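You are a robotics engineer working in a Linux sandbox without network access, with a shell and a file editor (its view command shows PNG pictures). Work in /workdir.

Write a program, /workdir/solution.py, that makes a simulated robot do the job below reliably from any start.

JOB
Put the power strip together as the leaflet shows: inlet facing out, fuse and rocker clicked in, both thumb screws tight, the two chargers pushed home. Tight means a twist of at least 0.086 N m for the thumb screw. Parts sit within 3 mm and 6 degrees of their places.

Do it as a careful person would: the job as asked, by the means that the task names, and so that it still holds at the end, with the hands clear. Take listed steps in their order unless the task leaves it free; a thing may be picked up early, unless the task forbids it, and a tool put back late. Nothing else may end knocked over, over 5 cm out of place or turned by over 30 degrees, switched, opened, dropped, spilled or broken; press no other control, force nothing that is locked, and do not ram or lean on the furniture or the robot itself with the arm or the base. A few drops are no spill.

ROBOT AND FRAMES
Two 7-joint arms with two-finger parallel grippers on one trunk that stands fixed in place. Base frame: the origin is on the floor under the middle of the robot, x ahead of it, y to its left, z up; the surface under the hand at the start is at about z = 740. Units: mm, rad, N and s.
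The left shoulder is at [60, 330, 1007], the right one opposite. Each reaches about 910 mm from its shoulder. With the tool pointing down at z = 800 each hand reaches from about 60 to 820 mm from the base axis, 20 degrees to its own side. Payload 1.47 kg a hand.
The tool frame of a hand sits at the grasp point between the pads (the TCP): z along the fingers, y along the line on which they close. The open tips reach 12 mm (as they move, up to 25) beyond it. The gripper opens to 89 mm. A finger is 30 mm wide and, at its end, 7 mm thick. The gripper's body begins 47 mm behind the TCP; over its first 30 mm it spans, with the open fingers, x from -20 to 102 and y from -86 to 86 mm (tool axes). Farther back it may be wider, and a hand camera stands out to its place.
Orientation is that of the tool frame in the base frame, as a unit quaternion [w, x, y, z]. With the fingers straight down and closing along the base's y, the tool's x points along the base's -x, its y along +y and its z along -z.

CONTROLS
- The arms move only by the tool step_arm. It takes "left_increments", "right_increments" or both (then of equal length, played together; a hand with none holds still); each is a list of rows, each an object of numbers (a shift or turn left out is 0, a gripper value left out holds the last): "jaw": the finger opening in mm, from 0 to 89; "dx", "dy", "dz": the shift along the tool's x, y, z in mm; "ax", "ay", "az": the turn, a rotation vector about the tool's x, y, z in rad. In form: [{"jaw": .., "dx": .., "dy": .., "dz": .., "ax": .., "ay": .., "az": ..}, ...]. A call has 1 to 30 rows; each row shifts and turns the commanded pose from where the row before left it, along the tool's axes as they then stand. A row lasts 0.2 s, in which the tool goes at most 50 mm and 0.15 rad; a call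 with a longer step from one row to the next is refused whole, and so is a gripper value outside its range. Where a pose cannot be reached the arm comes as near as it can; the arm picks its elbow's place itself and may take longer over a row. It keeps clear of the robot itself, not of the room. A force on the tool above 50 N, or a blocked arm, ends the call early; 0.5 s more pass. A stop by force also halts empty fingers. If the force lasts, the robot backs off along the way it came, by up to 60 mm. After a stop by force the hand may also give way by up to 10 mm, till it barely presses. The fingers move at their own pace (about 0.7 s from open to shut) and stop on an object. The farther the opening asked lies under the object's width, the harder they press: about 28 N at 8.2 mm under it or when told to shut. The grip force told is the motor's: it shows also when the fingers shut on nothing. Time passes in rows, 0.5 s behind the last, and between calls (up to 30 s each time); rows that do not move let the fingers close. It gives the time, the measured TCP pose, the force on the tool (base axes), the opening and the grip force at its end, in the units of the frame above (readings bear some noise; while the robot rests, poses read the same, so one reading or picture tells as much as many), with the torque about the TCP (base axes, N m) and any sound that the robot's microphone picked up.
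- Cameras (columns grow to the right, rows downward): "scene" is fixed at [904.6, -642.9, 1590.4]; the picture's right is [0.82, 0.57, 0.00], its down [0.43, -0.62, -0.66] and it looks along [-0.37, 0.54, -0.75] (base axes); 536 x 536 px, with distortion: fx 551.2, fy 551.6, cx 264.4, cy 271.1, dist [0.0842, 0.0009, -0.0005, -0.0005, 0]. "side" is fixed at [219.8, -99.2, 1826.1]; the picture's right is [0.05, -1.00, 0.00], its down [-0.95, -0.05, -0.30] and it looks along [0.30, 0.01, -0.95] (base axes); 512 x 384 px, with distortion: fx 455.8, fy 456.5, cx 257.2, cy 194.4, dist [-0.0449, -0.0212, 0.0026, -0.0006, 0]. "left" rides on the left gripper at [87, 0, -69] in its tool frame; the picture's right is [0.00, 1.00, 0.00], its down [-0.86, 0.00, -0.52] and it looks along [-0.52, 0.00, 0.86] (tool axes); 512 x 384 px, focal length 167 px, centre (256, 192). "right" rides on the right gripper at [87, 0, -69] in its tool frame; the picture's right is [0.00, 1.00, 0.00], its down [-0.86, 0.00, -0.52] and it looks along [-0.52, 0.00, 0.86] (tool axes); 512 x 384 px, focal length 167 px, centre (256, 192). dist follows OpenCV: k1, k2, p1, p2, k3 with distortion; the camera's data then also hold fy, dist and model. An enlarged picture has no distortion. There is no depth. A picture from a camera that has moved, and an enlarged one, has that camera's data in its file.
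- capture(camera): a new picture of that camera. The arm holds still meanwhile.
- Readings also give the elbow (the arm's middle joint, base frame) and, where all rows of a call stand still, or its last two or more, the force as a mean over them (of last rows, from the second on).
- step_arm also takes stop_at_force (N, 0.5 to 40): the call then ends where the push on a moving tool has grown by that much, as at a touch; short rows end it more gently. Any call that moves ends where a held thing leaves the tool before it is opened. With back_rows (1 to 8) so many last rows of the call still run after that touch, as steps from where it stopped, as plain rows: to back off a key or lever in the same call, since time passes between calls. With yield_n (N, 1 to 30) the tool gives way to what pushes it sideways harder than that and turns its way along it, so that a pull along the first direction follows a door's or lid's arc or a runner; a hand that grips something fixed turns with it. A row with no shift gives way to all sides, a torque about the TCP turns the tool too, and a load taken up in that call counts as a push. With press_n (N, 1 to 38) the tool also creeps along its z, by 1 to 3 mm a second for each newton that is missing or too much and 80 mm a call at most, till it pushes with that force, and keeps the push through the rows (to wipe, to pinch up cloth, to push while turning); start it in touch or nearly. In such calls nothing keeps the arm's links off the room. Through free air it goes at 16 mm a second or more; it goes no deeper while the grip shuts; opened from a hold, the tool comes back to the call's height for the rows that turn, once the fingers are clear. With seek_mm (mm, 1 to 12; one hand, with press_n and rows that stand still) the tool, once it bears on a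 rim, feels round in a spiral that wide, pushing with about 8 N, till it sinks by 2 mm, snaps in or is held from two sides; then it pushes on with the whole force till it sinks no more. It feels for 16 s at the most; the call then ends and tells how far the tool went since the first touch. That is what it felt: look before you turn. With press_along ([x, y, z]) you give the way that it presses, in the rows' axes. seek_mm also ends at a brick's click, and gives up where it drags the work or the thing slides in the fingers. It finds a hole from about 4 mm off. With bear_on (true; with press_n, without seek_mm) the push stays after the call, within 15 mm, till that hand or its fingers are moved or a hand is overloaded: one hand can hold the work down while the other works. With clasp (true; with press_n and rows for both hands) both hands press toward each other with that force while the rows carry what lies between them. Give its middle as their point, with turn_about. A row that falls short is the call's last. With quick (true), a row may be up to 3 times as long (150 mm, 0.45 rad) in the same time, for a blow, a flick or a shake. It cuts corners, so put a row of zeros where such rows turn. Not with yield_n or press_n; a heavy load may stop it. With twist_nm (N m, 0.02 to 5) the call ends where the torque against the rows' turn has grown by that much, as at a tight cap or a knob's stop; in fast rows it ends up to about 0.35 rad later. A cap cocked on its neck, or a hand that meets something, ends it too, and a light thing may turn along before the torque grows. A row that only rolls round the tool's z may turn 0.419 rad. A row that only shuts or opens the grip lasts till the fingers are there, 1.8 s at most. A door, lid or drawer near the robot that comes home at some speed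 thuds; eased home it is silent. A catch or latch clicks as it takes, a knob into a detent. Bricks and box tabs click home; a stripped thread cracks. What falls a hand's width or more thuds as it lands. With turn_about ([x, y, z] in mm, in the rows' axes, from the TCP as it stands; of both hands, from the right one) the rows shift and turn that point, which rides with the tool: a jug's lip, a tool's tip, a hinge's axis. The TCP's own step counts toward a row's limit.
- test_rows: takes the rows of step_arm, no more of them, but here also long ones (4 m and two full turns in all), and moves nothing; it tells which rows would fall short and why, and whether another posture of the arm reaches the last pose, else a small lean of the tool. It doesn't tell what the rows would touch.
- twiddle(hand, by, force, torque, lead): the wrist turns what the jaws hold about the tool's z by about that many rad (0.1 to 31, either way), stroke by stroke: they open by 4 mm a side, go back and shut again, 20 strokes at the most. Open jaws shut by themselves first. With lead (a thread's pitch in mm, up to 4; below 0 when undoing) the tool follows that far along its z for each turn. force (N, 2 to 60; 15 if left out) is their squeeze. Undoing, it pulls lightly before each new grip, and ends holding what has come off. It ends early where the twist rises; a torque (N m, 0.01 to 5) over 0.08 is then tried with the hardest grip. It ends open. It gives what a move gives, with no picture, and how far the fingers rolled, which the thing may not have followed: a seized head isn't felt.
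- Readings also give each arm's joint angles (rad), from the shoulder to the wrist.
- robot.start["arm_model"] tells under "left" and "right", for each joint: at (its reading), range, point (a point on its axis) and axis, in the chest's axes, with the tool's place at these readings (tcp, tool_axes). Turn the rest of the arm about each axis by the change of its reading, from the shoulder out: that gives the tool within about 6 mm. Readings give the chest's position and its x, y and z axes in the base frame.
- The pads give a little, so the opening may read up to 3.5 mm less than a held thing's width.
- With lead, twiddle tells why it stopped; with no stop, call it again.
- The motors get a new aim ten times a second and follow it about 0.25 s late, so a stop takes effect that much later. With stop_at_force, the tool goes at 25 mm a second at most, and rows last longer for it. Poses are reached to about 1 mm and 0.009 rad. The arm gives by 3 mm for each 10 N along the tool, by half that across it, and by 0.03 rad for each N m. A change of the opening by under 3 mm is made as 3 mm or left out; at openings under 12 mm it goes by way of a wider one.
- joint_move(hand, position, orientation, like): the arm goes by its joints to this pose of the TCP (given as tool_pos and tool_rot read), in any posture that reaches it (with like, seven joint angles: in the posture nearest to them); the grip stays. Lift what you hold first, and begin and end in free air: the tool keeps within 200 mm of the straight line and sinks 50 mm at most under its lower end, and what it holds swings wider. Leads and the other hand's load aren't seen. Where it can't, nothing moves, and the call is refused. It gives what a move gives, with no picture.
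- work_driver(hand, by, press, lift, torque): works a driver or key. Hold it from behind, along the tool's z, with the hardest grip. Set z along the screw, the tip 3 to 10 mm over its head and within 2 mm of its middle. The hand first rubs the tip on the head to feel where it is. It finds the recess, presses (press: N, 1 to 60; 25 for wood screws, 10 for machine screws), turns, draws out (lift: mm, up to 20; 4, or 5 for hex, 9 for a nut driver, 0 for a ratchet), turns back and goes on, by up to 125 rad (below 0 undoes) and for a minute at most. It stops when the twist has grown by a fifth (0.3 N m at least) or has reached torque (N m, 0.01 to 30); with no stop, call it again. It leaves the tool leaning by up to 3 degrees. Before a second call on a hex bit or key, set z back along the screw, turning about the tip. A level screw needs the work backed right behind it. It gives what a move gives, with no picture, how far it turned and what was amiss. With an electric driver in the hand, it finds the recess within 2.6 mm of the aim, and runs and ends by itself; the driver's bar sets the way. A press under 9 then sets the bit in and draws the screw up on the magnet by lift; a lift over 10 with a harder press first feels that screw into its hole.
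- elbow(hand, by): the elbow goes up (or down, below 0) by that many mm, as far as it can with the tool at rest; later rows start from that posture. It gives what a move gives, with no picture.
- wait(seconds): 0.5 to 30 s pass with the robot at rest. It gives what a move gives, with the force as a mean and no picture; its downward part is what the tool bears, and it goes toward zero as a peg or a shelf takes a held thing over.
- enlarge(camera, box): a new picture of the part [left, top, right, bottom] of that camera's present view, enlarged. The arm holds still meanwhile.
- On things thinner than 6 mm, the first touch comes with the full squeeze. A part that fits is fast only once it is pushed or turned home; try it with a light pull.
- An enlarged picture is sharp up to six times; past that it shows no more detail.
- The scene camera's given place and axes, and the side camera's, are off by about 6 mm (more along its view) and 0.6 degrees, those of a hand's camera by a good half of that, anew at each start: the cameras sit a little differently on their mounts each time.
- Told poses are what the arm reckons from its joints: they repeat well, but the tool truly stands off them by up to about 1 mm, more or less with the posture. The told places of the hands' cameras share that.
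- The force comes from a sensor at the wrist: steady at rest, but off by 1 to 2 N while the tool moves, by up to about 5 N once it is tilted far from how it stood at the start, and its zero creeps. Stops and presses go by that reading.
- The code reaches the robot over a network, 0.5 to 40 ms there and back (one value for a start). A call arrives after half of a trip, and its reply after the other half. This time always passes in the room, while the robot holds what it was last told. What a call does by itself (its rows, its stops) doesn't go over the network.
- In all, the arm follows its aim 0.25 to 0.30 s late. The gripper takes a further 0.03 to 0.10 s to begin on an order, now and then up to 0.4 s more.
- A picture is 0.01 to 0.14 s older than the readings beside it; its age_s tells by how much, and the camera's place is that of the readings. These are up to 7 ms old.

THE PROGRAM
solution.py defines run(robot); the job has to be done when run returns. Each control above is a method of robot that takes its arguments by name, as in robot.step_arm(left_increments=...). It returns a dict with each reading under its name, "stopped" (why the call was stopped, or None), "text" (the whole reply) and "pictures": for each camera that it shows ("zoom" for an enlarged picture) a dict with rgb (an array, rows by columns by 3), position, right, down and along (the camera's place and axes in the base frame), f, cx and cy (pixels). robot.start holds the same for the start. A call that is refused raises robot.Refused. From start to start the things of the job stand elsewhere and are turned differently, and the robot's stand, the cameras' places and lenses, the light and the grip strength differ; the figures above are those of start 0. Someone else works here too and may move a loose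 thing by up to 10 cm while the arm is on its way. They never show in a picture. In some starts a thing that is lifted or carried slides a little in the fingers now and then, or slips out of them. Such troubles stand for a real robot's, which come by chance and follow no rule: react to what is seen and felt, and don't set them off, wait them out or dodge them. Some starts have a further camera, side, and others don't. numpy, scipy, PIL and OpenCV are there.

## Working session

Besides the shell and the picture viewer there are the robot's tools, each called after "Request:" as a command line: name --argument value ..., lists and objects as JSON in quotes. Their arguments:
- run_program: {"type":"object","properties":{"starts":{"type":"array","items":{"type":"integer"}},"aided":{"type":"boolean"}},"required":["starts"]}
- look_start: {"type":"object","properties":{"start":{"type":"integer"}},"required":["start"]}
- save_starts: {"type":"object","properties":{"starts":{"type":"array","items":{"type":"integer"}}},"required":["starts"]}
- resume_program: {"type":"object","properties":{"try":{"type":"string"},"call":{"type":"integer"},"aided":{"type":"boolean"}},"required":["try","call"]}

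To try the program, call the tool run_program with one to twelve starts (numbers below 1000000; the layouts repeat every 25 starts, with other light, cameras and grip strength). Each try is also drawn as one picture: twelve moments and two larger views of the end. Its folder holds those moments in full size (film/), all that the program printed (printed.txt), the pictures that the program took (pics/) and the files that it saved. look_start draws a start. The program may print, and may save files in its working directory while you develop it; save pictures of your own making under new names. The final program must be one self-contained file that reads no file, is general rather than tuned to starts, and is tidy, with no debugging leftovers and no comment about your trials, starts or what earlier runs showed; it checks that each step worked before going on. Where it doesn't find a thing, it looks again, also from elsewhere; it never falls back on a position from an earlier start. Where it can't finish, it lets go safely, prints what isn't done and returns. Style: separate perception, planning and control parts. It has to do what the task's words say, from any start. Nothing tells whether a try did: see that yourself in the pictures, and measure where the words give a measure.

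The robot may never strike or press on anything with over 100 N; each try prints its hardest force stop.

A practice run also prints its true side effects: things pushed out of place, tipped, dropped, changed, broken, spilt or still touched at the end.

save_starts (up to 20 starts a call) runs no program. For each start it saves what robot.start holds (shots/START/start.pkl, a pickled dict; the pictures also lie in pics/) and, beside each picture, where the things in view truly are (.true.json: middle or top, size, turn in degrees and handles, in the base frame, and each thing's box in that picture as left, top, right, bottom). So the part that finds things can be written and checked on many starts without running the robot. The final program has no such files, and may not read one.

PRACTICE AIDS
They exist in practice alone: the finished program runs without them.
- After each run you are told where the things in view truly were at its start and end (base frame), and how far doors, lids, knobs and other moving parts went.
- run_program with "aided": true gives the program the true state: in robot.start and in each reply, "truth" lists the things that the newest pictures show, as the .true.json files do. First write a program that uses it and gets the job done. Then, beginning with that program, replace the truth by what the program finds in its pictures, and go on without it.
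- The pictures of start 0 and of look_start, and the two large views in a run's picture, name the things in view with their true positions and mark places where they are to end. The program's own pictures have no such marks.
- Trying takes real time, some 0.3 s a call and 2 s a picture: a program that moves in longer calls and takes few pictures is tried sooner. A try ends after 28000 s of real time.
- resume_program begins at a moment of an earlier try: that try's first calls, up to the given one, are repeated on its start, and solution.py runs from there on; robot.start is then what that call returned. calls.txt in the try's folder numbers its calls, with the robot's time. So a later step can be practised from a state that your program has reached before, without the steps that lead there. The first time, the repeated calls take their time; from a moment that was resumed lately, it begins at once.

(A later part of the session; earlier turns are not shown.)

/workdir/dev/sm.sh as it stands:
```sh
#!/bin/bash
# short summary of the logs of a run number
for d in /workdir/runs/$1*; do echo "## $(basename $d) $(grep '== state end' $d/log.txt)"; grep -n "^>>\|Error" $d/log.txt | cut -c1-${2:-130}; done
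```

Request:
run_program --starts '[1642,2090,2120,2157,2116,2082,2068,2063]'

```text
start 1642: the program ran to its end; ended at 1425 s after 776 calls; force stops 0; side effects: none; picture: runs/050_start1642/film.png
truly, at the start (base frame, mm): copper earth bar middle [577.0, 17.0, 749.0], turned 7.0 degrees; brass contact rail middle [569.0, 140.0, 758.0], turned -90.0 degrees; brass contact rail middle [492.0, 270.0, 756.0], turned -76.0 degrees; mains inlet middle [371.0, 95.0, 752.0], turned 70.0 degrees; switch block middle [461.0, -113.0, 759.0], turned -105.0 degrees; socket cup middle [411.0, -624.0, 758.0], turned 81.0 degrees; socket cup middle [415.0, -317.0, 758.0], turned 4.0 degrees; socket cup middle [556.0, -485.0, 758.0], turned 18.0 degrees; socket cup middle [470.0, -486.0, 758.0], turned -167.0 degrees; strip cover middle [634.0, -194.0, 756.0], turned -98.0 degrees; cartridge fuse middle [419.0, -162.0, 743.0], turned -93.0 degrees; red rocker middle [402.0, -57.0, 748.0], turned -106.0 degrees; thumb screw middle [601.0, 126.0, 757.0], turned -87.0 degrees; thumb screw middle [348.0, -196.0, 749.0], turned -33.0 degrees; green charger middle [688.0, 109.0, 758.0], turned -112.0 degrees; yellow charger middle [389.0, 242.0, 758.0], turned -55.0 degrees
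truly, at the end (base frame, mm): copper earth bar middle [535.0, -218.0, 762.0], turned 90.0 degrees; brass contact rail middle [544.0, -218.0, 763.0], turned 90.0 degrees; brass contact rail middle [525.0, -218.0, 763.0], turned -90.0 degrees; mains inlet middle [534.0, -35.0, 765.0], turned -90.0 degrees; switch block middle [534.0, -103.0, 772.0], turned 90.0 degrees; socket cup middle [534.0, -149.0, 771.0], turned -90.0 degrees; socket cup middle [534.0, -241.0, 771.0], turned 90.0 degrees; socket cup middle [534.0, -287.0, 771.0], turned -90.0 degrees; socket cup middle [534.0, -196.0, 771.0], turned -90.0 degrees; strip cover middle [534.0, -179.0, 775.0], turned -90.0 degrees; cartridge fuse middle [535.0, -75.0, 766.0], turned -90.0 degrees; red rocker middle [534.0, -103.0, 793.0], turned 89.0 degrees; thumb screw middle [535.0, -324.0, 792.0], turned -135.0 degrees; thumb screw middle [534.0, -53.0, 792.0], turned -55.0 degrees; green charger middle [534.0, -149.0, 792.0], turned -90.0 degrees; yellow charger middle [534.0, -241.0, 792.0], turned -90.0 degrees

start 2090: the program ran to its end; ended at 1398 s after 757 calls; force stops 0; side effects: none; picture: runs/050_start2090/film.png
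truly, at the start (base frame, mm): copper earth bar middle [675.0, 190.0, 757.0], turned -90.0 degrees; brass contact rail middle [719.0, 190.0, 758.0], turned -90.0 degrees; brass contact rail middle [759.0, 160.0, 758.0], turned -103.0 degrees; mains inlet middle [639.0, 355.0, 752.0], turned -67.0 degrees; switch block middle [591.0, -46.0, 759.0], turned 39.0 degrees; socket cup middle [835.0, -402.0, 758.0], turned -99.0 degrees; socket cup middle [571.0, -432.0, 758.0], turned 125.0 degrees; socket cup middle [671.0, -373.0, 758.0], turned -180.0 degrees; socket cup middle [592.0, -318.0, 758.0], turned -83.0 degrees; strip cover middle [841.0, -21.0, 756.0], turned 92.0 degrees; cartridge fuse middle [546.0, -95.0, 743.0], turned -80.0 degrees; red rocker middle [527.0, -180.0, 748.0], turned 156.0 degrees; thumb screw middle [657.0, 181.0, 757.0], turned 83.0 degrees; thumb screw middle [754.0, -44.0, 749.0], turned 21.0 degrees; green charger middle [627.0, 64.0, 763.0], turned -160.0 degrees; yellow charger middle [521.0, 171.0, 758.0], turned -106.0 degrees
truly, at the end (base frame, mm): copper earth bar middle [684.0, -169.0, 762.0], turned -90.0 degrees; brass contact rail middle [675.0, -169.0, 763.0], turned -90.0 degrees; brass contact rail middle [694.0, -169.0, 763.0], turned -90.0 degrees; mains inlet middle [684.0, 14.0, 765.0], turned -90.0 degrees; switch block middle [684.0, -54.0, 772.0], turned -90.0 degrees; socket cup middle [684.0, -238.0, 771.0], turned 90.0 degrees; socket cup middle [684.0, -100.0, 771.0], turned -90.0 degrees; socket cup middle [685.0, -192.0, 771.0], turned 90.0 degrees; socket cup middle [684.0, -146.0, 771.0], turned 90.0 degrees; strip cover middle [684.0, -130.0, 775.0], turned -90.0 degrees; cartridge fuse middle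 [685.0, -26.0, 766.0], turned -90.0 degrees; red rocker middle [684.0, -54.0, 793.0], turned -90.0 degrees; thumb screw middle [685.0, -275.0, 792.0], turned -87.0 degrees; thumb screw middle [684.0, -4.0, 792.0], turned -177.0 degrees; green charger middle [683.0, -100.0, 792.0], turned 90.0 degrees; yellow charger middle [684.0, -192.0, 792.0], turned -90.0 degrees

start 2120: the program ran to its end; ended at 887 s after 586 calls; force stops 0; side effects: none; picture: runs/050_start2120/film.png
truly, at the start (base frame, mm): copper earth bar middle [575.0, 140.0, 757.0], turned -90.0 degrees; brass contact rail middle [619.0, 140.0, 758.0], turned -90.0 degrees; brass contact rail middle [759.0, 101.0, 750.0], turned 76.0 degrees; mains inlet middle [426.0, 248.0, 752.0], turned 114.0 degrees; switch block middle [433.0, 35.0, 759.0], turned 79.0 degrees; socket cup middle [768.0, -477.0, 758.0], turned 143.0 degrees; socket cup middle [546.0, -410.0, 758.0], turned -49.0 degrees; socket cup middle [659.0, -369.0, 758.0], turned 16.0 degrees; socket cup middle [450.0, -379.0, 758.0], turned -70.0 degrees; strip cover middle [738.0, -259.0, 756.0], turned -90.0 degrees; cartridge fuse middle [474.0, -80.0, 743.0], turned -113.0 degrees; red rocker middle [489.0, -284.0, 748.0], turned 21.0 degrees; thumb screw middle [418.0, -184.0, 749.0], turned 26.0 degrees; thumb screw middle [649.0, -247.0, 749.0], turned -125.0 degrees; green charger middle [660.0, 153.0, 766.0], turned -117.0 degrees; yellow charger middle [436.0, 168.0, 758.0], turned 96.0 degrees
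truly, at the end (base frame, mm): copper earth bar middle [587.0, -212.0, 765.0], turned 89.0 degrees; brass contact rail middle [596.0, -212.0, 766.0], turned 89.0 degrees; brass contact rail middle [578.0, -212.0, 765.0], turned 89.0 degrees; mains inlet middle [426.0, 248.0, 752.0], turned 114.0 degrees; switch block middle [433.0, 35.0, 759.0], turned 79.0 degrees; socket cup middle [768.0, -477.0, 758.0], turned 143.0 degrees; socket cup middle [546.0, -410.0, 758.0], turned -49.0 degrees; socket cup middle [659.0, -369.0, 758.0], turned 16.0 degrees; socket cup middle [450.0, -379.0, 758.0], turned -70.0 degrees; strip cover middle [738.0, -259.0, 756.0], turned -90.0 degrees; cartridge fuse middle [591.0, -69.0, 775.0], turned 103.0 degrees; red rocker middle [489.0, -284.0, 748.0], turned 21.0 degrees; thumb screw middle [418.0, -184.0, 749.0], turned 26.0 degrees; thumb screw middle [649.0, -247.0, 749.0], turned -125.0 degrees; green charger middle [660.0, 153.0, 766.0], turned -117.0 degrees; yellow charger middle [436.0, 168.0, 758.0], turned 96.0 degrees

start 2157: the program ran to its end; ended at 71 s after 80 calls; force stops 0; side effects: none; picture: runs/050_start2157/film.png
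truly, at the start (base frame, mm): copper earth bar middle [722.0, 455.0, 757.0], turned 117.0 degrees; brass contact rail middle [861.0, 234.0, 750.0], turned 94.0 degrees; brass contact rail middle [763.0, 255.0, 758.0], turned -89.0 degrees; mains inlet middle [619.0, 119.0, 752.0], turned 63.0 degrees; switch block middle [527.0, 144.0, 759.0], turned -53.0 degrees; socket cup middle [766.0, -198.0, 758.0], turned -92.0 degrees; socket cup middle [601.0, -91.0, 758.0], turned -177.0 degrees; socket cup middle [608.0, -161.0, 758.0], turned 88.0 degrees; socket cup middle [800.0, -346.0, 758.0], turned 2.0 degrees; strip cover middle [838.0, -48.0, 756.0], turned -88.0 degrees; cartridge fuse middle [548.0, 88.0, 743.0], turned -68.0 degrees; red rocker middle [548.0, -251.0, 748.0], turned 179.0 degrees; thumb screw middle [699.0, 329.0, 757.0], turned -104.0 degrees; thumb screw middle [549.0, 463.0, 749.0], turned -108.0 degrees; green charger middle [533.0, 350.0, 758.0], turned -112.0 degrees; yellow charger middle [573.0, 218.0, 758.0], turned -34.0 degrees
truly, at the end (base frame, mm): copper earth bar middle [722.0, 455.0, 757.0], turned 117.0 degrees; brass contact rail middle [861.0, 234.0, 750.0], turned 94.0 degrees; brass contact rail middle [763.0, 255.0, 758.0], turned -89.0 degrees; mains inlet middle [619.0, 119.0, 752.0], turned 63.0 degrees; switch block middle [527.0, 144.0, 759.0], turned -53.0 degrees; socket cup middle [766.0, -198.0, 758.0], turned -92.0 degrees; socket cup middle [601.0, -91.0, 758.0], turned -177.0 degrees; socket cup middle [608.0, -161.0, 758.0], turned 88.0 degrees; socket cup middle [800.0, -346.0, 758.0], turned 2.0 degrees; strip cover middle [838.0, -48.0, 756.0], turned -88.0 degrees; cartridge fuse middle [548.0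, 88.0, 743.0], turned -68.0 degrees; red rocker middle [548.0, -251.0, 748.0], turned 179.0 degrees; thumb screw middle [699.0, 329.0, 757.0], turned -104.0 degrees; thumb screw middle [549.0, 463.0, 749.0], turned -108.0 degrees; green charger middle [533.0, 350.0, 758.0], turned -112.0 degrees; yellow charger middle [573.0, 218.0, 758.0], turned -34.0 degrees

start 2116: the program ran to its end; ended at 1696 s after 906 calls; force stops 0; side effects: none; picture: runs/050_start2116/film.png
truly, at the start (base frame, mm): copper earth bar middle [701.0, 327.0, 743.0], turned 90.0 degrees; brass contact rail middle [619.0, 290.0, 758.0], turned -90.0 degrees; brass contact rail middle [615.0, 156.0, 750.0], turned -180.0 degrees; mains inlet middle [454.0, -207.0, 752.0], turned -143.0 degrees; switch block middle [435.0, 54.0, 759.0], turned -53.0 degrees; socket cup middle [554.0, -244.0, 758.0], turned 129.0 degrees; socket cup middle [615.0, -329.0, 758.0], turned -91.0 degrees; socket cup middle [504.0, -339.0, 758.0], turned 21.0 degrees; socket cup middle [493.0, -140.0, 758.0], turned 46.0 degrees; strip cover middle [700.0, -107.0, 756.0], turned -87.0 degrees; cartridge fuse middle [428.0, 10.0, 743.0], turned -110.0 degrees; red rocker middle [517.0, 101.0, 748.0], turned -65.0 degrees; thumb screw middle [767.0, 92.0, 749.0], turned -40.0 degrees; thumb screw middle [565.0, 272.0, 757.0], turned -11.0 degrees; green charger middle [548.0, 452.0, 758.0], turned -93.0 degrees; yellow charger middle [446.0, 388.0, 758.0], turned 148.0 degrees
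truly, at the end (base frame, mm): copper earth bar middle [585.0, -69.0, 762.0], turned 90.0 degrees; brass contact rail middle [594.0, -69.0, 763.0], turned -90.0 degrees; brass contact rail middle [575.0, -69.0, 763.0], turned -90.0 degrees; mains inlet middle [585.0, 115.0, 765.0], turned -90.0 degrees; switch block middle [584.0, 47.0, 772.0], turned 90.0 degrees; socket cup middle [585.0, 1.0, 771.0], turned -90.0 degrees; socket cup middle [585.0, -46.0, 771.0], turned 90.0 degrees; socket cup middle [585.0, -137.0, 771.0], turned -90.0 degrees; socket cup middle [585.0, -91.0, 771.0], turned -90.0 degrees; strip cover middle [585.0, -29.0, 775.0], turned -90.0 degrees; cartridge fuse middle [585.0, 74.0, 766.0], turned 90.0 degrees; red rocker middle [584.0, 47.0, 793.0], turned 90.0 degrees; thumb screw middle [585.0, 96.0, 792.0], turned -162.0 degrees; thumb screw middle [585.0, -175.0, 792.0], turned -78.0 degrees; green charger middle [584.0, 1.0, 792.0], turned 90.0 degrees; yellow charger middle [584.0, -91.0, 792.0], turned 90.0 degrees

start 2082: the program ran to its end; ended at 1294 s after 748 calls; force stops 0; side effects: none; picture: runs/050_start2082/film.png
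truly, at the start (base frame, mm): copper earth bar middle [722.0, 455.0, 757.0], turned 117.0 degrees; brass contact rail middle [861.0, 234.0, 750.0], turned 94.0 degrees; brass contact rail middle [763.0, 255.0, 758.0], turned -89.0 degrees; mains inlet middle [619.0, 119.0, 752.0], turned 63.0 degrees; switch block middle [527.0, 144.0, 759.0], turned -53.0 degrees; socket cup middle [766.0, -197.0, 758.0], turned -92.0 degrees; socket cup middle [601.0, -91.0, 758.0], turned -177.0 degrees; socket cup middle [608.0, -160.0, 758.0], turned 88.0 degrees; socket cup middle [801.0, -346.0, 758.0], turned 2.0 degrees; strip cover middle [838.0, -48.0, 756.0], turned -88.0 degrees; cartridge fuse middle [548.0, 88.0, 743.0], turned -68.0 degrees; red rocker middle [548.0, -251.0, 748.0], turned 179.0 degrees; thumb screw middle [699.0, 330.0, 757.0], turned -104.0 degrees; thumb screw middle [549.0, 463.0, 749.0], turned -108.0 degrees; green charger middle [532.0, 350.0, 758.0], turned -112.0 degrees; yellow charger middle [573.0, 218.0, 758.0], turned -34.0 degrees
truly, at the end (base frame, mm): copper earth bar middle [685.0, -19.0, 762.0], turned 90.0 degrees; brass contact rail middle [675.0, -19.0, 763.0], turned 90.0 degrees; brass contact rail middle [694.0, -19.0, 763.0], turned -90.0 degrees; mains inlet middle [685.0, 164.0, 765.0], turned -90.0 degrees; switch block middle [684.0, 96.0, 772.0], turned 90.0 degrees; socket cup middle [684.0, -42.0, 771.0], turned -90.0 degrees; socket cup middle [684.0, 50.0, 771.0], turned 90.0 degrees; socket cup middle [684.0, 4.0, 771.0], turned -90.0 degrees; socket cup middle [684.0, -88.0, 771.0], turned 90.0 degrees; strip cover middle [684.0, 20.0, 775.0], turned -90.0 degrees; cartridge fuse middle [685.0, 124.0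, 766.0], turned -90.0 degrees; red rocker middle [684.0, 96.0, 793.0], turned 90.0 degrees; thumb screw middle [684.0, -125.0, 792.0], turned -164.0 degrees; thumb screw middle [685.0, 146.0, 792.0], turned -162.0 degrees; green charger middle [683.0, 50.0, 792.0], turned -90.0 degrees; yellow charger middle [683.0, -42.0, 792.0], turned -90.0 degrees

start 2068: the program ran to its end; ended at 1228 s after 685 calls; force stops 0; side effects: none; picture: runs/050_start2068/film.png
truly, at the start (base frame, mm): copper earth bar middle [510.0, 115.0, 749.0], turned -172.0 degrees; brass contact rail middle [619.0, 240.0, 758.0], turned -90.0 degrees; brass contact rail middle [736.0, 261.0, 755.0], turned -175.0 degrees; mains inlet middle [783.0, -33.0, 752.0], turned -170.0 degrees; switch block middle [443.0, -232.0, 759.0], turned -173.0 degrees; socket cup middle [784.0, -353.0, 758.0], turned 87.0 degrees; socket cup middle [508.0, -281.0, 758.0], turned 141.0 degrees; socket cup middle [550.0, -470.0, 758.0], turned 86.0 degrees; socket cup middle [457.0, -384.0, 758.0], turned 169.0 degrees; strip cover middle [698.0, -97.0, 756.0], turned -92.0 degrees; cartridge fuse middle [448.0, -151.0, 743.0], turned -95.0 degrees; red rocker middle [519.0, -55.0, 748.0], turned -65.0 degrees; thumb screw middle [442.0, 66.0, 749.0], turned 75.0 degrees; thumb screw middle [694.0, 326.0, 749.0], turned 98.0 degrees; green charger middle [575.0, 368.0, 758.0], turned 9.0 degrees; yellow charger middle [461.0, 199.0, 759.0], turned 137.0 degrees
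truly, at the end (base frame, mm): copper earth bar middle [585.0, -119.0, 762.0], turned 90.0 degrees; brass contact rail middle [595.0, -119.0, 763.0], turned 90.0 degrees; brass contact rail middle [576.0, -119.0, 763.0], turned 90.0 degrees; mains inlet middle [585.0, 64.0, 765.0], turned -90.0 degrees; switch block middle [585.0, -4.0, 772.0], turned 90.0 degrees; socket cup middle [585.0, -188.0, 771.0], turned -90.0 degrees; socket cup middle [585.0, -96.0, 771.0], turned -90.0 degrees; socket cup middle [585.0, -142.0, 771.0], turned -90.0 degrees; socket cup middle [585.0, -50.0, 771.0], turned -90.0 degrees; strip cover middle [585.0, -81.0, 775.0], turned -90.0 degrees; cartridge fuse middle [585.0, 24.0, 766.0], turned 90.0 degrees; red rocker middle [585.0, -4.0, 793.0], turned 89.0 degrees; thumb screw middle [585.0, 46.0, 792.0], turned 92.0 degrees; thumb screw middle [585.0, -225.0, 792.0], turned -87.0 degrees; green charger middle [584.0, -50.0, 792.0], turned 90.0 degrees; yellow charger middle [584.0, -142.0, 792.0], turned 90.0 degrees

start 2063: the program ran to its end; ended at 1239 s after 656 calls; force stops 0; side effects: none; picture: runs/050_start2063/film.png
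truly, at the start (base frame, mm): copper earth bar middle [625.0, 290.0, 757.0], turned -90.0 degrees; brass contact rail middle [652.0, 329.0, 758.0], turned 87.0 degrees; brass contact rail middle [686.0, 164.0, 750.0], turned -178.0 degrees; mains inlet middle [483.0, 287.0, 752.0], turned -9.0 degrees; switch block middle [474.0, 350.0, 759.0], turned -48.0 degrees; socket cup middle [529.0, -89.0, 758.0], turned 89.0 degrees; socket cup middle [542.0, -395.0, 758.0], turned -175.0 degrees; socket cup middle [540.0, -268.0, 758.0], turned 108.0 degrees; socket cup middle [689.0, -298.0, 758.0], turned -85.0 degrees; strip cover middle [731.0, -84.0, 756.0], turned -90.0 degrees; cartridge fuse middle [520.0, -30.0, 753.0], turned -90.0 degrees; red rocker middle [520.0, 53.0, 748.0], turned -62.0 degrees; thumb screw middle [534.0, 410.0, 749.0], turned 49.0 degrees; thumb screw middle [776.0, 297.0, 749.0], turned -56.0 degrees; green charger middle [489.0, 126.0, 758.0], turned 70.0 degrees; yellow charger middle [607.0, 475.0, 758.0], turned -114.0 degrees
truly, at the end (base frame, mm): copper earth bar middle [635.0, -69.0, 762.0], turned 90.0 degrees; brass contact rail middle [625.0, -69.0, 763.0], turned 90.0 degrees; brass contact rail middle [644.0, -69.0, 763.0], turned -90.0 degrees; mains inlet middle [635.0, 114.0, 765.0], turned -90.0 degrees; switch block middle [635.0, 46.0, 772.0], turned 90.0 degrees; socket cup middle [634.0, -92.0, 771.0], turned -90.0 degrees; socket cup middle [635.0, -138.0, 771.0], turned 90.0 degrees; socket cup middle [635.0, 1.0, 771.0], turned -90.0 degrees; socket cup middle [635.0, -46.0, 771.0], turned 90.0 degrees; strip cover middle [635.0, -30.0, 775.0], turned -90.0 degrees; red rocker middle [635.0, 46.0,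 793.0], turned -89.0 degrees; thumb screw middle [635.0, -175.0, 792.0], turned -104.0 degrees; thumb screw middle [635.0, 96.0, 792.0], turned 95.0 degrees; green charger middle [634.0, 1.0, 791.0], turned 90.0 degrees; yellow charger middle [634.0, -92.0, 791.0], turned 90.0 degrees
```

```bash
cd /workdir && ls runs | tail -20 && dev/sm.sh 050 | head -120
```

```text
041_start1637
041_start1638
041_start1639
041_start1640
041_start1641
041_start1642
041_start1643
041_start1644
041_start1645
041_start1646
041_start1647
041_start1648
050_start1642
050_start2063
050_start2068
050_start2082
050_start2090
050_start2116
050_start2120
050_start2157
## 050_start1642 == state end call 776 cpu 328
116:>> earth bar: the hand met something on its way down
402:>> socket cup: the part slipped from the fingers
686:>> thumb screw: the part slipped from the fingers
874:>> The power strip is assembled.
## 050_start2063 == state end call 654 cpu 259
742:>> The power strip is assembled.
## 050_start2068 == state end call 684 cpu 210
767:>> The power strip is assembled.
## 050_start2082 == state end call 746 cpu 251
455:>> socket cup: no grip on the socket cup was found
841:>> The power strip is assembled.
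## 050_start2090 == state end call 756 cpu 270
834:>> The power strip is assembled.
## 050_start2116 == state end call 904 cpu 425
520:>> cover: the part slipped from the fingers
601:>> cover: the cover doesn't go into its seat
680:>> cover: the cover doesn't go into its seat
1020:>> The power strip is assembled.
## 050_start2120 == state end call 586 cpu 564
205:>> fuse: the fingers shut to 0.0 mm, not on the fuse
293:>> fuse: the fuse didn't click
334:>> fuse: a move fell short: stopped in row 2 (right hand): the held thing left the tool; the commanded pose is now the measure
373:>> fuse: the part slipped from the fingers
398:>> fuse: no grip on the fuse was found
428:>> fuse: no grip on the fuse was found
458:>> fuse: no grip on the fuse was found
477:>> fuse: no grip on the fuse was found
543:>> fuse: the hand met something on its way down
563:>> fuse: no grip on the fuse was found
564:>> Giving up: no grip on the fuse was found
567:>> Not done: fuse, switch block, inlet, socket cup, socket cup, socket cup, socket cup, cover, rocker, thumb screw, thumb scre
## 050_start2157 == state end call 80 cpu 7
65:>> Giving up: the base wasn't found
68:>> Not done: earth bar, rail, rail, fuse, switch block, inlet, socket cup, socket cup, socket cup, socket cup, cover, rocker, t
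```

```bash
cd /workdir && wc -l src/* && cat dev/sm.sh && ls runs/050_start2157 runs/050_start2157/pics | head -60
```

```text
   113 src/00_head.py
   157 src/10_shape.py
   160 src/20_parts.py
    23 src/25_seats.py
   377 src/30_vision.py
   337 src/40_scene.py
   112 src/45_gauge.py
   180 src/50_reach.py
   233 src/60_plan.py
   122 src/70_arm.py
   315 src/80_work.py
   205 src/90_job.py
  2334 total
#!/bin/bash
# short summary of the logs of a run number
for d in /workdir/runs/$1*; do echo "## $(basename $d) $(grep '== state end' $d/log.txt)"; grep -n "^>>\|Error" $d/log.txt | cut -c1-${2:-130}; done
runs/050_start2157:
calls.txt
film
film.png
fits.pkl
log.txt
pics
printed.txt
solution.py
state_end.pkl
state_way28.pkl
way28.pkl

runs/050_start2157/pics:
000_left.json
000_left.png
000_right.json
000_right.png
000_scene.json
000_scene.png
000_side.json
000_side.png
001_zoom.json
001_zoom.png
002_zoom.json
002_zoom.png
003_zoom.json
003_zoom.png
005_zoom.json
005_zoom.png
006_zoom.json
006_zoom.png
008_zoom.json
008_zoom.png
009_zoom.json
009_zoom.png
011_zoom.json
011_zoom.png
014_zoom.json
014_zoom.png
015_zoom.json
015_zoom.png
016_zoom.json
016_zoom.png
018_zoom.json
018_zoom.png
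019_zoom.json
019_zoom.png
021_zoom.json
021_zoom.png
022_zoom.json
022_zoom.png
025_zoom.json
025_zoom.png
```

```bash
cd /workdir && cat src/00_head.py src/30_vision.py
```

```text
"""Assembles the power strip in the order of its leaflet.

Models      the shapes of the parts, the fixtures and the hand, and where each part belongs
Perception  finds things by colour in the hand cameras' pictures and fits the models to their edges
Planning    chooses hand, grip and posture, with stops on the table where one grip won't do
Control     guarded moves, and picking, seating, pressing and screwing, each with its checks

Lengths are in mm and angles in rad. A pose is a 4 x 4 matrix, in the base frame unless told otherwise.
"""
import itertools
import re
from contextlib import suppress
from dataclasses import dataclass, replace
from functools import cached_property, lru_cache

import cv2
import numpy as np
from scipy.sparse.csgraph import dijkstra
from scipy.spatial import KDTree
from scipy.spatial.transform import Rotation

HANDS = ("left", "right")
X, Y, Z = np.eye(3)
DEG = np.pi / 180


# ======================================================================================================================
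# Geometry
# ======================================================================================================================

def turn(vector):
    """The rotation matrix of a rotation vector."""
    return cv2.Rodrigues(np.asarray(vector, float))[0]


def turn_vector(matrix):
    return Rotation.from_matrix(matrix).as_rotvec()


def frame(rotation=None, origin=(0, 0, 0)):
    pose = np.eye(4)
    if rotation is not None:
        pose[:3, :3] = rotation
    pose[:3, 3] = origin
    return pose


def inverse(pose):
    return frame(pose[:3, :3].T, -pose[:3, :3].T @ pose[:3, 3])


def carry(pose, points):
    """Points given in a pose's own axes, as seen from outside."""
    return np.asarray(points) @ pose[:3, :3].T + pose[:3, 3]


def shifted(pose, by):
    return frame(pose[:3, :3], pose[:3, 3] + by)


def swung(pose, vector, pivot):
    """The pose turned by a rotation vector about a point."""
    rotation = turn(vector)
    return frame(rotation, pivot - rotation @ pivot) @ pose


def nudged(pose, step):
    """The pose shifted by step[:3] and turned about its origin by step[3:]."""
    return frame(turn(step[3:]) @ pose[:3, :3], pose[:3, 3] + step[:3])


def offset(pose, origin):
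    """The step that nudges origin into pose."""
    return np.r_[pose[:3, 3] - origin[:3, 3], turn_vector(pose[:3, :3] @ origin[:3, :3].T)]


def length(vectors):
    return np.linalg.norm(vectors, axis=-1)


def unit(vectors):
    return vectors / np.maximum(length(vectors), 1e-9)[..., None]


def dot(a, b):
    return (a * b).sum(-1)


def heading(vector):
    return np.arctan2(vector[1], vector[0])


def spread(low, high, spacing):
    """The middles of equal pieces, no longer than spacing, of a range."""
    count = max(1, int(np.ceil((high - low) / spacing)))
    return low + (np.arange(count) + 0.5) * (high - low) / count


def within(values, low, high):
    return (values > low) & (values < high)


def some_of(count, most):
    """Indices of a fair sample."""
    return np.random.default_rng(0).permutation(count)[:most]


def aligning(a, b):
    """The least rotation vector that takes the direction a to the direction b."""
    axis = np.cross(a, b)
    return unit(axis if length(axis) > 1e-9 else np.cross(a, X + 1e-6 * Y)) * np.arctan2(length(axis), dot(a, b))


# ======================================================================================================================
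# Perception
# ======================================================================================================================

EDGE_DIRECTIONS = 8
TABLE_RGB = np.array([92, 115, 92], np.float32)
COLOURS = {
    "table": lambda r, b, light: (np.hypot(r + 0.21, b + 0.21) < 0.1) & (light > -1.2),
    "wood": lambda r, b, light: within(r, 0.08, 0.43) & within(b, -0.72, -0.28),
    "copper": lambda r, b, light: (r > 0.41) & within(r + b, -0.3, 0.15),
    "yellow": lambda r, b, light: (r > -0.12) & (r + b < -0.48) & (b < -0.55),
    "red": lambda r, b, light: r + b > 0.17,
    "blue": lambda r, b, light: (b - r > 0.25) & (b > 0.05),
    "green": lambda r, b, light: (r < -0.38) & (b < -0.26),
    "grey": lambda r, b, light: within(r + b, -0.26, 0.03) & within(r - b, -0.17, -0.012) & (light > -1.3),
    "white": lambda r, b, light: within(r + b, -0.26, 0.05) & within(r - b, 0.06, 0.26) & (light > -0.45),
    "black": lambda r, b, light: within(r + b, -0.27, 0.1) & within(r - b, -0.02, 0.18) & (light < -0.2),
    "steel": lambda r, b, light: within(r + b, -0.3, 0.08) & within(r - b, -0.04, 0.2) & (light > -0.8),
    "print": lambda r, b, light: (r + b > -0.26) & (light > 0),
}
GLARE = 248


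@dataclass
class Estimate:
    """A pose, the covariance of a nudge of it, and how well the picture bears it out (0 to 1)."""
    pose: np.ndarray
    covariance: np.ndarray
    edges: float = 0.0
    colour: float = 0.0
    seen: float = 0.0

    @property
    def score(self):
        return self.edges * (0.25 + 0.75 * self.colour)

    @property
    def plausible(self):
        """Whether it will do for a thing that is expected there; glare and shade may take much of its colour."""
        return self.score > 0.3 or (self.edges > 0.55 and self.colour > 0.15)


def covariance_of(shift, degrees):
    return np.diag(np.r_[np.ones(3) * shift, np.ones(3) * degrees * DEG] ** 2)


class Picture:
    """A hand camera's picture, its geometry, and the edges and colours in it."""

    def __init__(self, raw, tool, camera_in_tool, balance):
        self.rgb, self.balance = np.ascontiguousarray(raw["rgb"]), balance
        self.size = np.array(self.rgb.shape[1::-1])
        self.focal, self.centre = raw["f"], np.array([raw["cx"], raw["cy"]]) - 0.5
        self.tool, self.pose = tool, tool @ camera_in_tool
        self.eye = self.pose[:3, 3]
        self.smooth = cv2.GaussianBlur(self.rgb.astype(np.float32), (0, 0), 0.8)
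        self.obstacles = []
        self._masks = {}

    def project(self, points):
        local = (points - self.eye) @ self.pose[:3, :3]
        return self.centre + self.focal * local[..., :2] / np.maximum(local[..., 2:], 1)

    def on_level(self, pixels, height):
        """Where the pixels' rays reach a height."""
        slopes = (np.asarray(pixels) - self.centre) / self.focal
        rays = slopes @ self.pose[:3, :2].T + self.pose[:3, 2]
        return self.eye + rays * (height - self.eye[2]) / np.minimum(rays[..., 2:], -0.01)

    def scale_at(self, point):
        """Pixels per mm."""
        return self.focal / max((point - self.eye) @ self.pose[:3, 2], 1)

    def contains(self, pixels, margin=3):
        return ((pixels >= margin) & (pixels < self.size - 1 - margin)).all(-1)

    def hidden(self, points, obstacles):
        """Whether each point lies behind one of these shapes, each given with its pose and a margin."""
        hidden = np.zeros(len(points), bool)
        for shape, pose, grown in obstacles:
            hidden |= shape.hides(carry(inverse(pose), points), carry(inverse(pose), self.eye), grown)
        return hidden

    def shows(self, points):
        return self.contains(self.project(points)) & ~self.hidden(points, self.obstacles)

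    def slopes(self, points, normals, pivot):
        """How the points' pixels move along their normals with a nudge about the pivot."""
        moves = np.concatenate([np.broadcast_to(np.eye(3), (len(points), 3, 3)),
                                np.cross(np.eye(3), (points - pivot)[:, None])], 1)
        return dot(self.project(points[:, None] + 1e-4 * moves) - self.project(points)[:, None], normals[:, None]) * 1e4

    def outline(self, shape, pose, most):
        """A shape's visible edge points, their pixels and normals, and the share of its edges that they are."""
        points, tangents = shape.edges_facing(carry(inverse(pose), self.eye))
        ahead, points = carry(pose, points + tangents), carry(pose, points)
        pixels = self.project(points)
        along, inside = self.project(ahead) - pixels, self.contains(pixels)
        index = np.flatnonzero(inside & (length(np.cross(ahead - points, unit(points - self.eye))) > 0.3))
        index = index[some_of(len(index), most)]
        bare = index[~self.hidden(points[index], [(shape, pose, -0.01)])]
        index = bare[self.shows(points[bare])]
        return (points[index], pixels[index], unit(along[index])[:, ::-1] * [1, -1],
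                inside.mean() * len(index) / max(len(bare), 1))

    def surface(self, shape, pose, most):
        points, normals, colours = shape.faces
        facing = dot(normals, unit(carry(inverse(pose), self.eye) - points)) > 0.35
        points = carry(pose, points)
        index = np.flatnonzero(facing & self.contains(self.project(points)))
        index = index[some_of(len(index), most)]
        index = index[~self.hidden(points[index], [(shape, pose, -0.01), *self.obstacles])]
        return points[index], colours[index]

    def silhouette(self, solids, pose, grown):
        mask = np.zeros(self.rgb.shape[:2], np.uint8)
        for solid in solids:
            corners = corners_of(replace(solid, low=solid.low - grown, high=solid.high + grown))
            cv2.fillConvexPoly(mask, cv2.convexHull(np.int32(np.rint(self.project(carry(pose, corners))))), 1)
        return mask > 0

    def edges_across(self, pixels, normals, reach):
        """Places and strengths (0 to 1) of the edges met along each normal, to a fraction of a pixel."""
        steps = np.arange(-reach - 2, reach + 3)
        grid = pixels[:, None] + steps[:, None] * normals[:, None]
        beside = (normals[:, ::-1] * [1, -1])[:, None]
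        profile = sum(cv2.remap(self.smooth, (grid + k * beside).astype(np.float32), None, cv2.INTER_LINEAR,
                                borderMode=cv2.BORDER_REPLICATE) for k in (-2, 0, 2)) / 3
        slope = length(profile[:, 2:] - profile[:, :-2]) / 2
        before, at, after = slope[:, :-2], slope[:, 1:-1], slope[:, 2:]
        peak = (at >= before) & (at > after)
        places = steps[2:-2] + peak * 0.5 * (before - after) / np.minimum(before - 2 * at + after, -1e-6)
        return places, peak * at ** 2 / (at ** 2 + 40)

    @cached_property
    def edge_distances(self):
        """For each direction, every pixel's distance to the nearest edge of about that direction."""
        levels = cv2.GaussianBlur(np.sqrt(self.smooth + 8) * 40, (0, 0), 0.7)
        dx, dy = cv2.Sobel(levels, cv2.CV_32F, 1, 0), cv2.Sobel(levels, cv2.CV_32F, 0, 1)
        low = 30 + 1.5 * np.median(np.hypot(dx[::4, ::4], dy[::4, ::4]))
        rows, columns = np.nonzero(cv2.Canny(dx.astype(np.int16), dy.astype(np.int16), low, 1.5 * low, L2gradient=True))
        doubled = np.angle(((dx[rows, columns] + 1j * dy[rows, columns]) ** 2).sum(1))
        distances = np.empty((EDGE_DIRECTIONS, *self.rgb.shape[:2]), np.float32)
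        for k in range(EDGE_DIRECTIONS):
            alike = np.cos(doubled - 2 * np.pi * k / EDGE_DIRECTIONS) > 0.68
            blank = np.ones(self.rgb.shape[:2], np.uint8)
            blank[rows[alike], columns[alike]] = 0
            distances[k] = np.minimum(cv2.distanceTransform(blank, cv2.DIST_L2, 3), 99)
        return distances

    def _indices(self, pixels):
        whole = np.clip(np.rint(pixels), 0, self.size - 1).astype(np.int32)
        return whole[..., 1], whole[..., 0]

    def edge_support(self, pixels, normals, tolerance):
        """The share of the points (second last axis) that lie on edges of their own direction."""
        directions = np.rint(heading(normals.T) / np.pi * EDGE_DIRECTIONS).astype(int) % EDGE_DIRECTIONS
        distances = self.edge_distances[(directions, *self._indices(pixels))]
        return np.clip(1.5 - distances / tolerance, 0, 1).mean(-1)

    def colour_support(self, pixels, colours):
        """The share of the points (second last axis) that have their colour; small patches count for more."""
        rows, columns = self._indices(pixels)
        names, counts = np.unique(colours, return_counts=True)
        shares = [self.mask(name)[rows[..., colours == name], columns[..., colours == name]].mean(-1) for name in names]
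        return np.average(shares, axis=0, weights=np.sqrt(counts))

    @cached_property
    def tints(self):
        """Logs of red over green, of blue over green and of the brightness over the table's."""
        red, green, blue = cv2.split(np.log(cv2.blur(self.smooth, (3, 3)) * self.balance + 6))
        return red - green, blue - green, np.maximum(np.maximum(red, green), blue) - np.log(TABLE_RGB[1] + 6)

    def mask(self, colour):
        if colour not in self._masks:
            self._masks[colour] = COLOURS[colour](*self.tints)
            if colour == "white":
                self._masks[colour] |= (self.smooth.max(2) > GLARE) & (self.smooth.min(2) > 0.9 * GLARE)
        return self._masks[colour]


def rater(picture, shape, pose, axes, most=220):
    """A function that rates shifts of a pose along the axes by how they suit the picture, within a tolerance in mm."""
    edges, _, normals, seen = picture.outline(shape, pose, most)
    faces, colours = picture.surface(shape, pose, most // 3)
    if len(edges) < 8 or not len(faces):
        return lambda shifts, tolerance: np.zeros(len(shifts))
    points, scale = np.vstack([edges, faces]), picture.scale_at(edges.mean(0))
    pixels = picture.project(points).astype(np.float32)
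    flows = np.array([picture.project(points + axis) - pixels for axis in axes], np.float32)

    def rate(shifts, tolerance):
        moved = pixels + np.tensordot(shifts.astype(np.float32), flows, 1)
        return (picture.edge_support(moved[:, :len(edges)], normals, max(2.5, tolerance * scale))
                * (0.25 + picture.colour_support(moved[:, len(edges):], colours)) * seen ** 0.25)

    return rate


def grid(pitch, *spans):
    """Shifts in steps of a pitch, each way along each axis as far as its span."""
    steps = [pitch * np.arange(-np.ceil(span / pitch), np.ceil(span / pitch) + 1) for span in spans]
    return np.stack(np.meshgrid(*steps), -1).reshape(-1, len(spans))


def search(picture, shape, poses, radius, plane=(X, Y), keep=3):
    """Slides each pose within a plane to where it suits the picture best, and gives the best few."""
    found = []
    for pose in poses:
        rate, scale, span, best = rater(picture, shape, pose, plane), picture.scale_at(pose[:3, 3]), radius, np.zeros(2)
        while True:
            pitch = max(span / 5, 1.5 / scale)
            shifts = best + grid(pitch, span, span)
            scores = rate(shifts, 0.7 * pitch)
            best, span = shifts[scores.argmax()], pitch
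            if pitch * scale < 2:
                break
        found.append((scores.max(), shifted(pose, best @ plane)))
    return [pose for score, pose in sorted(found, key=lambda item: -item[0])[:keep] if score]


def step_to_edges(places, strengths, slopes, reach, pose, prior):
    """The nudge that brings edge points, which move with it by these slopes, onto edges near them, and its weight."""
    prior_weight = np.linalg.inv(prior.covariance)
    pull, step = prior_weight @ offset(prior.pose, pose), np.zeros(6)
    for blur in np.geomspace(0.5 * reach, 0.3 * reach, 4):
        odds = strengths * np.exp(-0.5 * ((places - (slopes @ step)[:, None]) / blur) ** 2)
        total = odds.sum(1) + 1e-9
        weighted = slopes.T * (total / (total + 0.3) * min(1.5, 120 / len(slopes)))
        weight = weighted @ slopes + prior_weight
        step = np.linalg.solve(weight, weighted @ (dot(odds, places) / total) + pull)
    return step, weight


def fit(picture, shape, pose, prior):
    """Draws the shape's edges onto the picture's, from a pose nearby, weighed against a prior estimate.

    A printed mark alone tells which way a thing faces: the fit is poor if that is amiss, and unsure if it is hidden."""
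    for reach in (6, 4, 3, 2):
        points, pixels, normals, seen = picture.outline(shape, pose, 900)
        if len(points) < 8:
            return Estimate(prior.pose, prior.covariance)
        slopes = picture.slopes(points, normals, pose[:3, 3])
        step, weight = step_to_edges(*picture.edges_across(pixels, normals, reach), slopes, reach, pose, prior)
        printed, pose = shape.printed(carry(inverse(pose), points)), nudged(pose, step)
    pixels = pixels + normals * (slopes @ step)[:, None]
    edges = picture.edge_support(pixels, normals, 1.6)
    if printed.sum() > 8:
        edges = min(edges, 1.5 * picture.edge_support(pixels[printed], normals[printed], 2.5) - 0.25)
    elif len(shape.printed_outline):
        edges *= 0.7
    faces, colours = picture.surface(shape, pose, 300)
    return Estimate(pose, np.linalg.inv(weight), edges,
                    picture.colour_support(picture.project(faces), colours) if len(faces) else 0.0, seen)


def best_fit(picture, shape, poses, radius, covariance, plane=(X, Y), keep=3):
    """The best of the fits that begin within a radius of these poses."""
    fits = [fit(picture, shape, pose, Estimate(pose, covariance))
            for pose in search(picture, shape, poses, radius, plane, keep)]
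    return max(fits, key=lambda estimate: estimate.score, default=Estimate(poses[0], covariance))


def plainest(margin, *estimates):
    """The best of some fits, given from the most expected to the least: each has to beat the one before by a margin."""
    return estimates[np.argmax([estimate.edges - margin * rank for rank, estimate in enumerate(estimates)])]


def search_views(pictures, shape, poses, keep):
    """Shifts each pose to where it suits pictures from several sides best, and gives the best few."""
    found = []
    for pose in poses:
        rates, best = [rater(picture, shape, pose, np.eye(3), 120) for picture in pictures], np.zeros(3)
        for pitch, spans in ((6, (12, 12, 24)), (2, (4, 4, 4))):
            shifts = best + grid(pitch, *spans)
            scores = sum(rate(shifts, 0.7 * pitch) for rate in rates)
            best = shifts[scores.argmax()]
        found.append((scores.max(), shifted(pose, best)))
    return [pose for _, pose in sorted(found, key=lambda item: -item[0])[:keep]]


def fit_views(pictures, shape, pose):
    """Fits a shape to pictures from several sides at once. Each rates it with some leeway for its camera's place."""
    for reach in (12, 10, 8, 6, 6, 4, 4, 3):
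        terms = [(*picture.edges_across(pixels, normals, reach), picture.slopes(points, normals, pose[:3, 3]))
                 for picture in pictures for points, pixels, normals, _ in [picture.outline(shape, pose, 250)]
                 if len(points)]
        if terms:
            prior = Estimate(pose, covariance_of(3, 5))
            pose = nudged(pose, step_to_edges(*map(np.vstack, zip(*terms)), reach, pose, prior)[0])
    prior = Estimate(pose, covariance_of(0.1, 0.1))
    marks = np.array([(e.edges, e.colour, e.seen) for e in (fit(picture, shape, pose, prior) for picture in pictures)])
    return Estimate(pose, prior.covariance, *np.average(marks, axis=0, weights=marks[:, 2] + 0.1))


class Camera:
    """A hand's camera. It learns its place on the hand from pictures of the fingers."""

    def __init__(self, robot, arm):
        self.robot, self.arm = robot, arm
        self.in_tool, self.doubt = CAMERA_IN_TOOL, covariance_of(6, 0.6)
        self.told_offsets, self.last_tool = [], None
        self.balance = np.ones(3, np.float32)

    def picture_from(self, raw):
        """The told place of the camera is steadier than the tool's readings, so the tool's pose is taken from it."""
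        axes = Rotation.from_matrix(np.array([raw["right"], raw["down"], raw["along"]]).T).as_matrix()
        told = frame(axes, raw["position"])
        self.told_offsets.append(offset(inverse(self.arm.pose) @ told, CAMERA_IN_TOOL))
        tool = told @ inverse(nudged(CAMERA_IN_TOOL, np.median(self.told_offsets, 0)))
        picture, self.last_tool = Picture(raw, tool, self.in_tool, self.balance), tool
        opening = round(self.arm.opening)
        picture.obstacles = [(hand_shape(opening, opening, with_camera=False), tool @ FINGER_AXES, 0.6)]
        return picture

    def _enlarge(self, centre, zoom):
        half = np.array([256, 192]) / zoom
        centre = np.clip(centre, half, (512, 384) - half)
        reply = self.robot.enlarge(camera=self.arm.hand, box=np.r_[centre - half, centre + half].tolist())
        return reply["pictures"]["zoom"]

    def picture(self, centre, zoom):
        return self.picture_from(self._enlarge(centre, zoom))

    def panorama(self):
        """The view ahead of the fingers, put together from four enlarged pictures."""
        tiles = [[self._enlarge((column, row), 256 / 88) for column in (168, 344)] for row in (66, 198)]
        rgb = np.vstack([np.hstack([tile["rgb"] for tile in row]) for row in tiles])
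        return self.picture_from({**tiles[0][0], "rgb": rgb})

    def faces(self, point):
        x, y, z = carry(inverse(self.arm.pose @ self.in_tool), point)
        return abs(x) < 1.3 * z and -1.05 * z < y < 0.7 * z

    def picture_of(self, points, margin, least_zoom=1.0):
        """A picture as large as will hold the points, with a margin in mm around them."""
        local = carry(inverse(self.arm.pose @ self.in_tool), np.reshape(points, (-1, 3)))
        scale = 167.4 / np.maximum(local[:, 2:], 20)
        low = np.maximum(((local[:, :2] - margin) * scale).min(0), (-256, -192))
        high = np.minimum(((local[:, :2] + margin) * scale).max(0), (256, 120))
        zoom = np.clip(((512, 384) / np.maximum(high - low, 1)).min(), least_zoom, 6)
        return self.picture((low + high) / 2 + (256, 192), zoom)

    def learn_colours(self, picture):
        """Takes the table as the reference: whatever the camera's cast, it is the greenest large thing in view."""
        pixels = picture.smooth[::3, ::3].reshape(-1, 3)
        tints = np.log((pixels[:, ::2] + 6) / (pixels[:, 1:2] + 6))
        table = tints.sum(1) < np.percentile(tints.sum(1), 4)
        for _ in range(3):
            table = length(tints - np.median(tints[table], 0)) < 0.06
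        self.balance = TABLE_RGB / np.median(pixels[table], 0)

    def learn_place(self, picture):
        """Corrects the camera's place by where the fingers show. Tells whether they were made out."""
        shape, expected = finger_shape(self.arm.opening), picture.tool @ FINGER_AXES
        picture.obstacles = []
        axes = np.kron(np.eye(2), picture.tool[:3, :3])
        prior = Estimate(expected, axes @ self.doubt @ axes.T)
        leeway = min(2.5 * np.sqrt(self.doubt[:3, :3].trace()), 12)
        poses = [shifted(expected, depth * picture.pose[:3, 2]) for depth in spread(-leeway, leeway, 2)]
        seen = max((fit(picture, shape, pose, prior)
                    for pose in search(picture, shape, poses, leeway, picture.pose[:3, :2].T)),
                   key=lambda estimate: estimate.edges, default=prior)
        if seen.edges < 0.3:
            return False
        self.in_tool = FINGER_AXES @ inverse(seen.pose) @ picture.pose
        self.doubt = axes.T @ seen.covariance @ axes
        return True

    def study_fingers(self):
        """Refines the camera's place by pictures of the fingertips: of each alone, once it is roughly known."""
        tip = corners_of(box(16, around(self.arm.opening / 2 + 5, 6), around(fingertip(self.arm.opening) - 8, 8), ""))
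        tips = [tip, tip * [1, -1, 1]]
        for points in tips if self.doubt[:3, :3].trace() < 4 and self.arm.opening > 20 else [np.vstack(tips)]:
            self.learn_place(self.picture_of(carry(self.arm.pose, points), 2 + np.sqrt(self.doubt[:3, :3].trace())))
```

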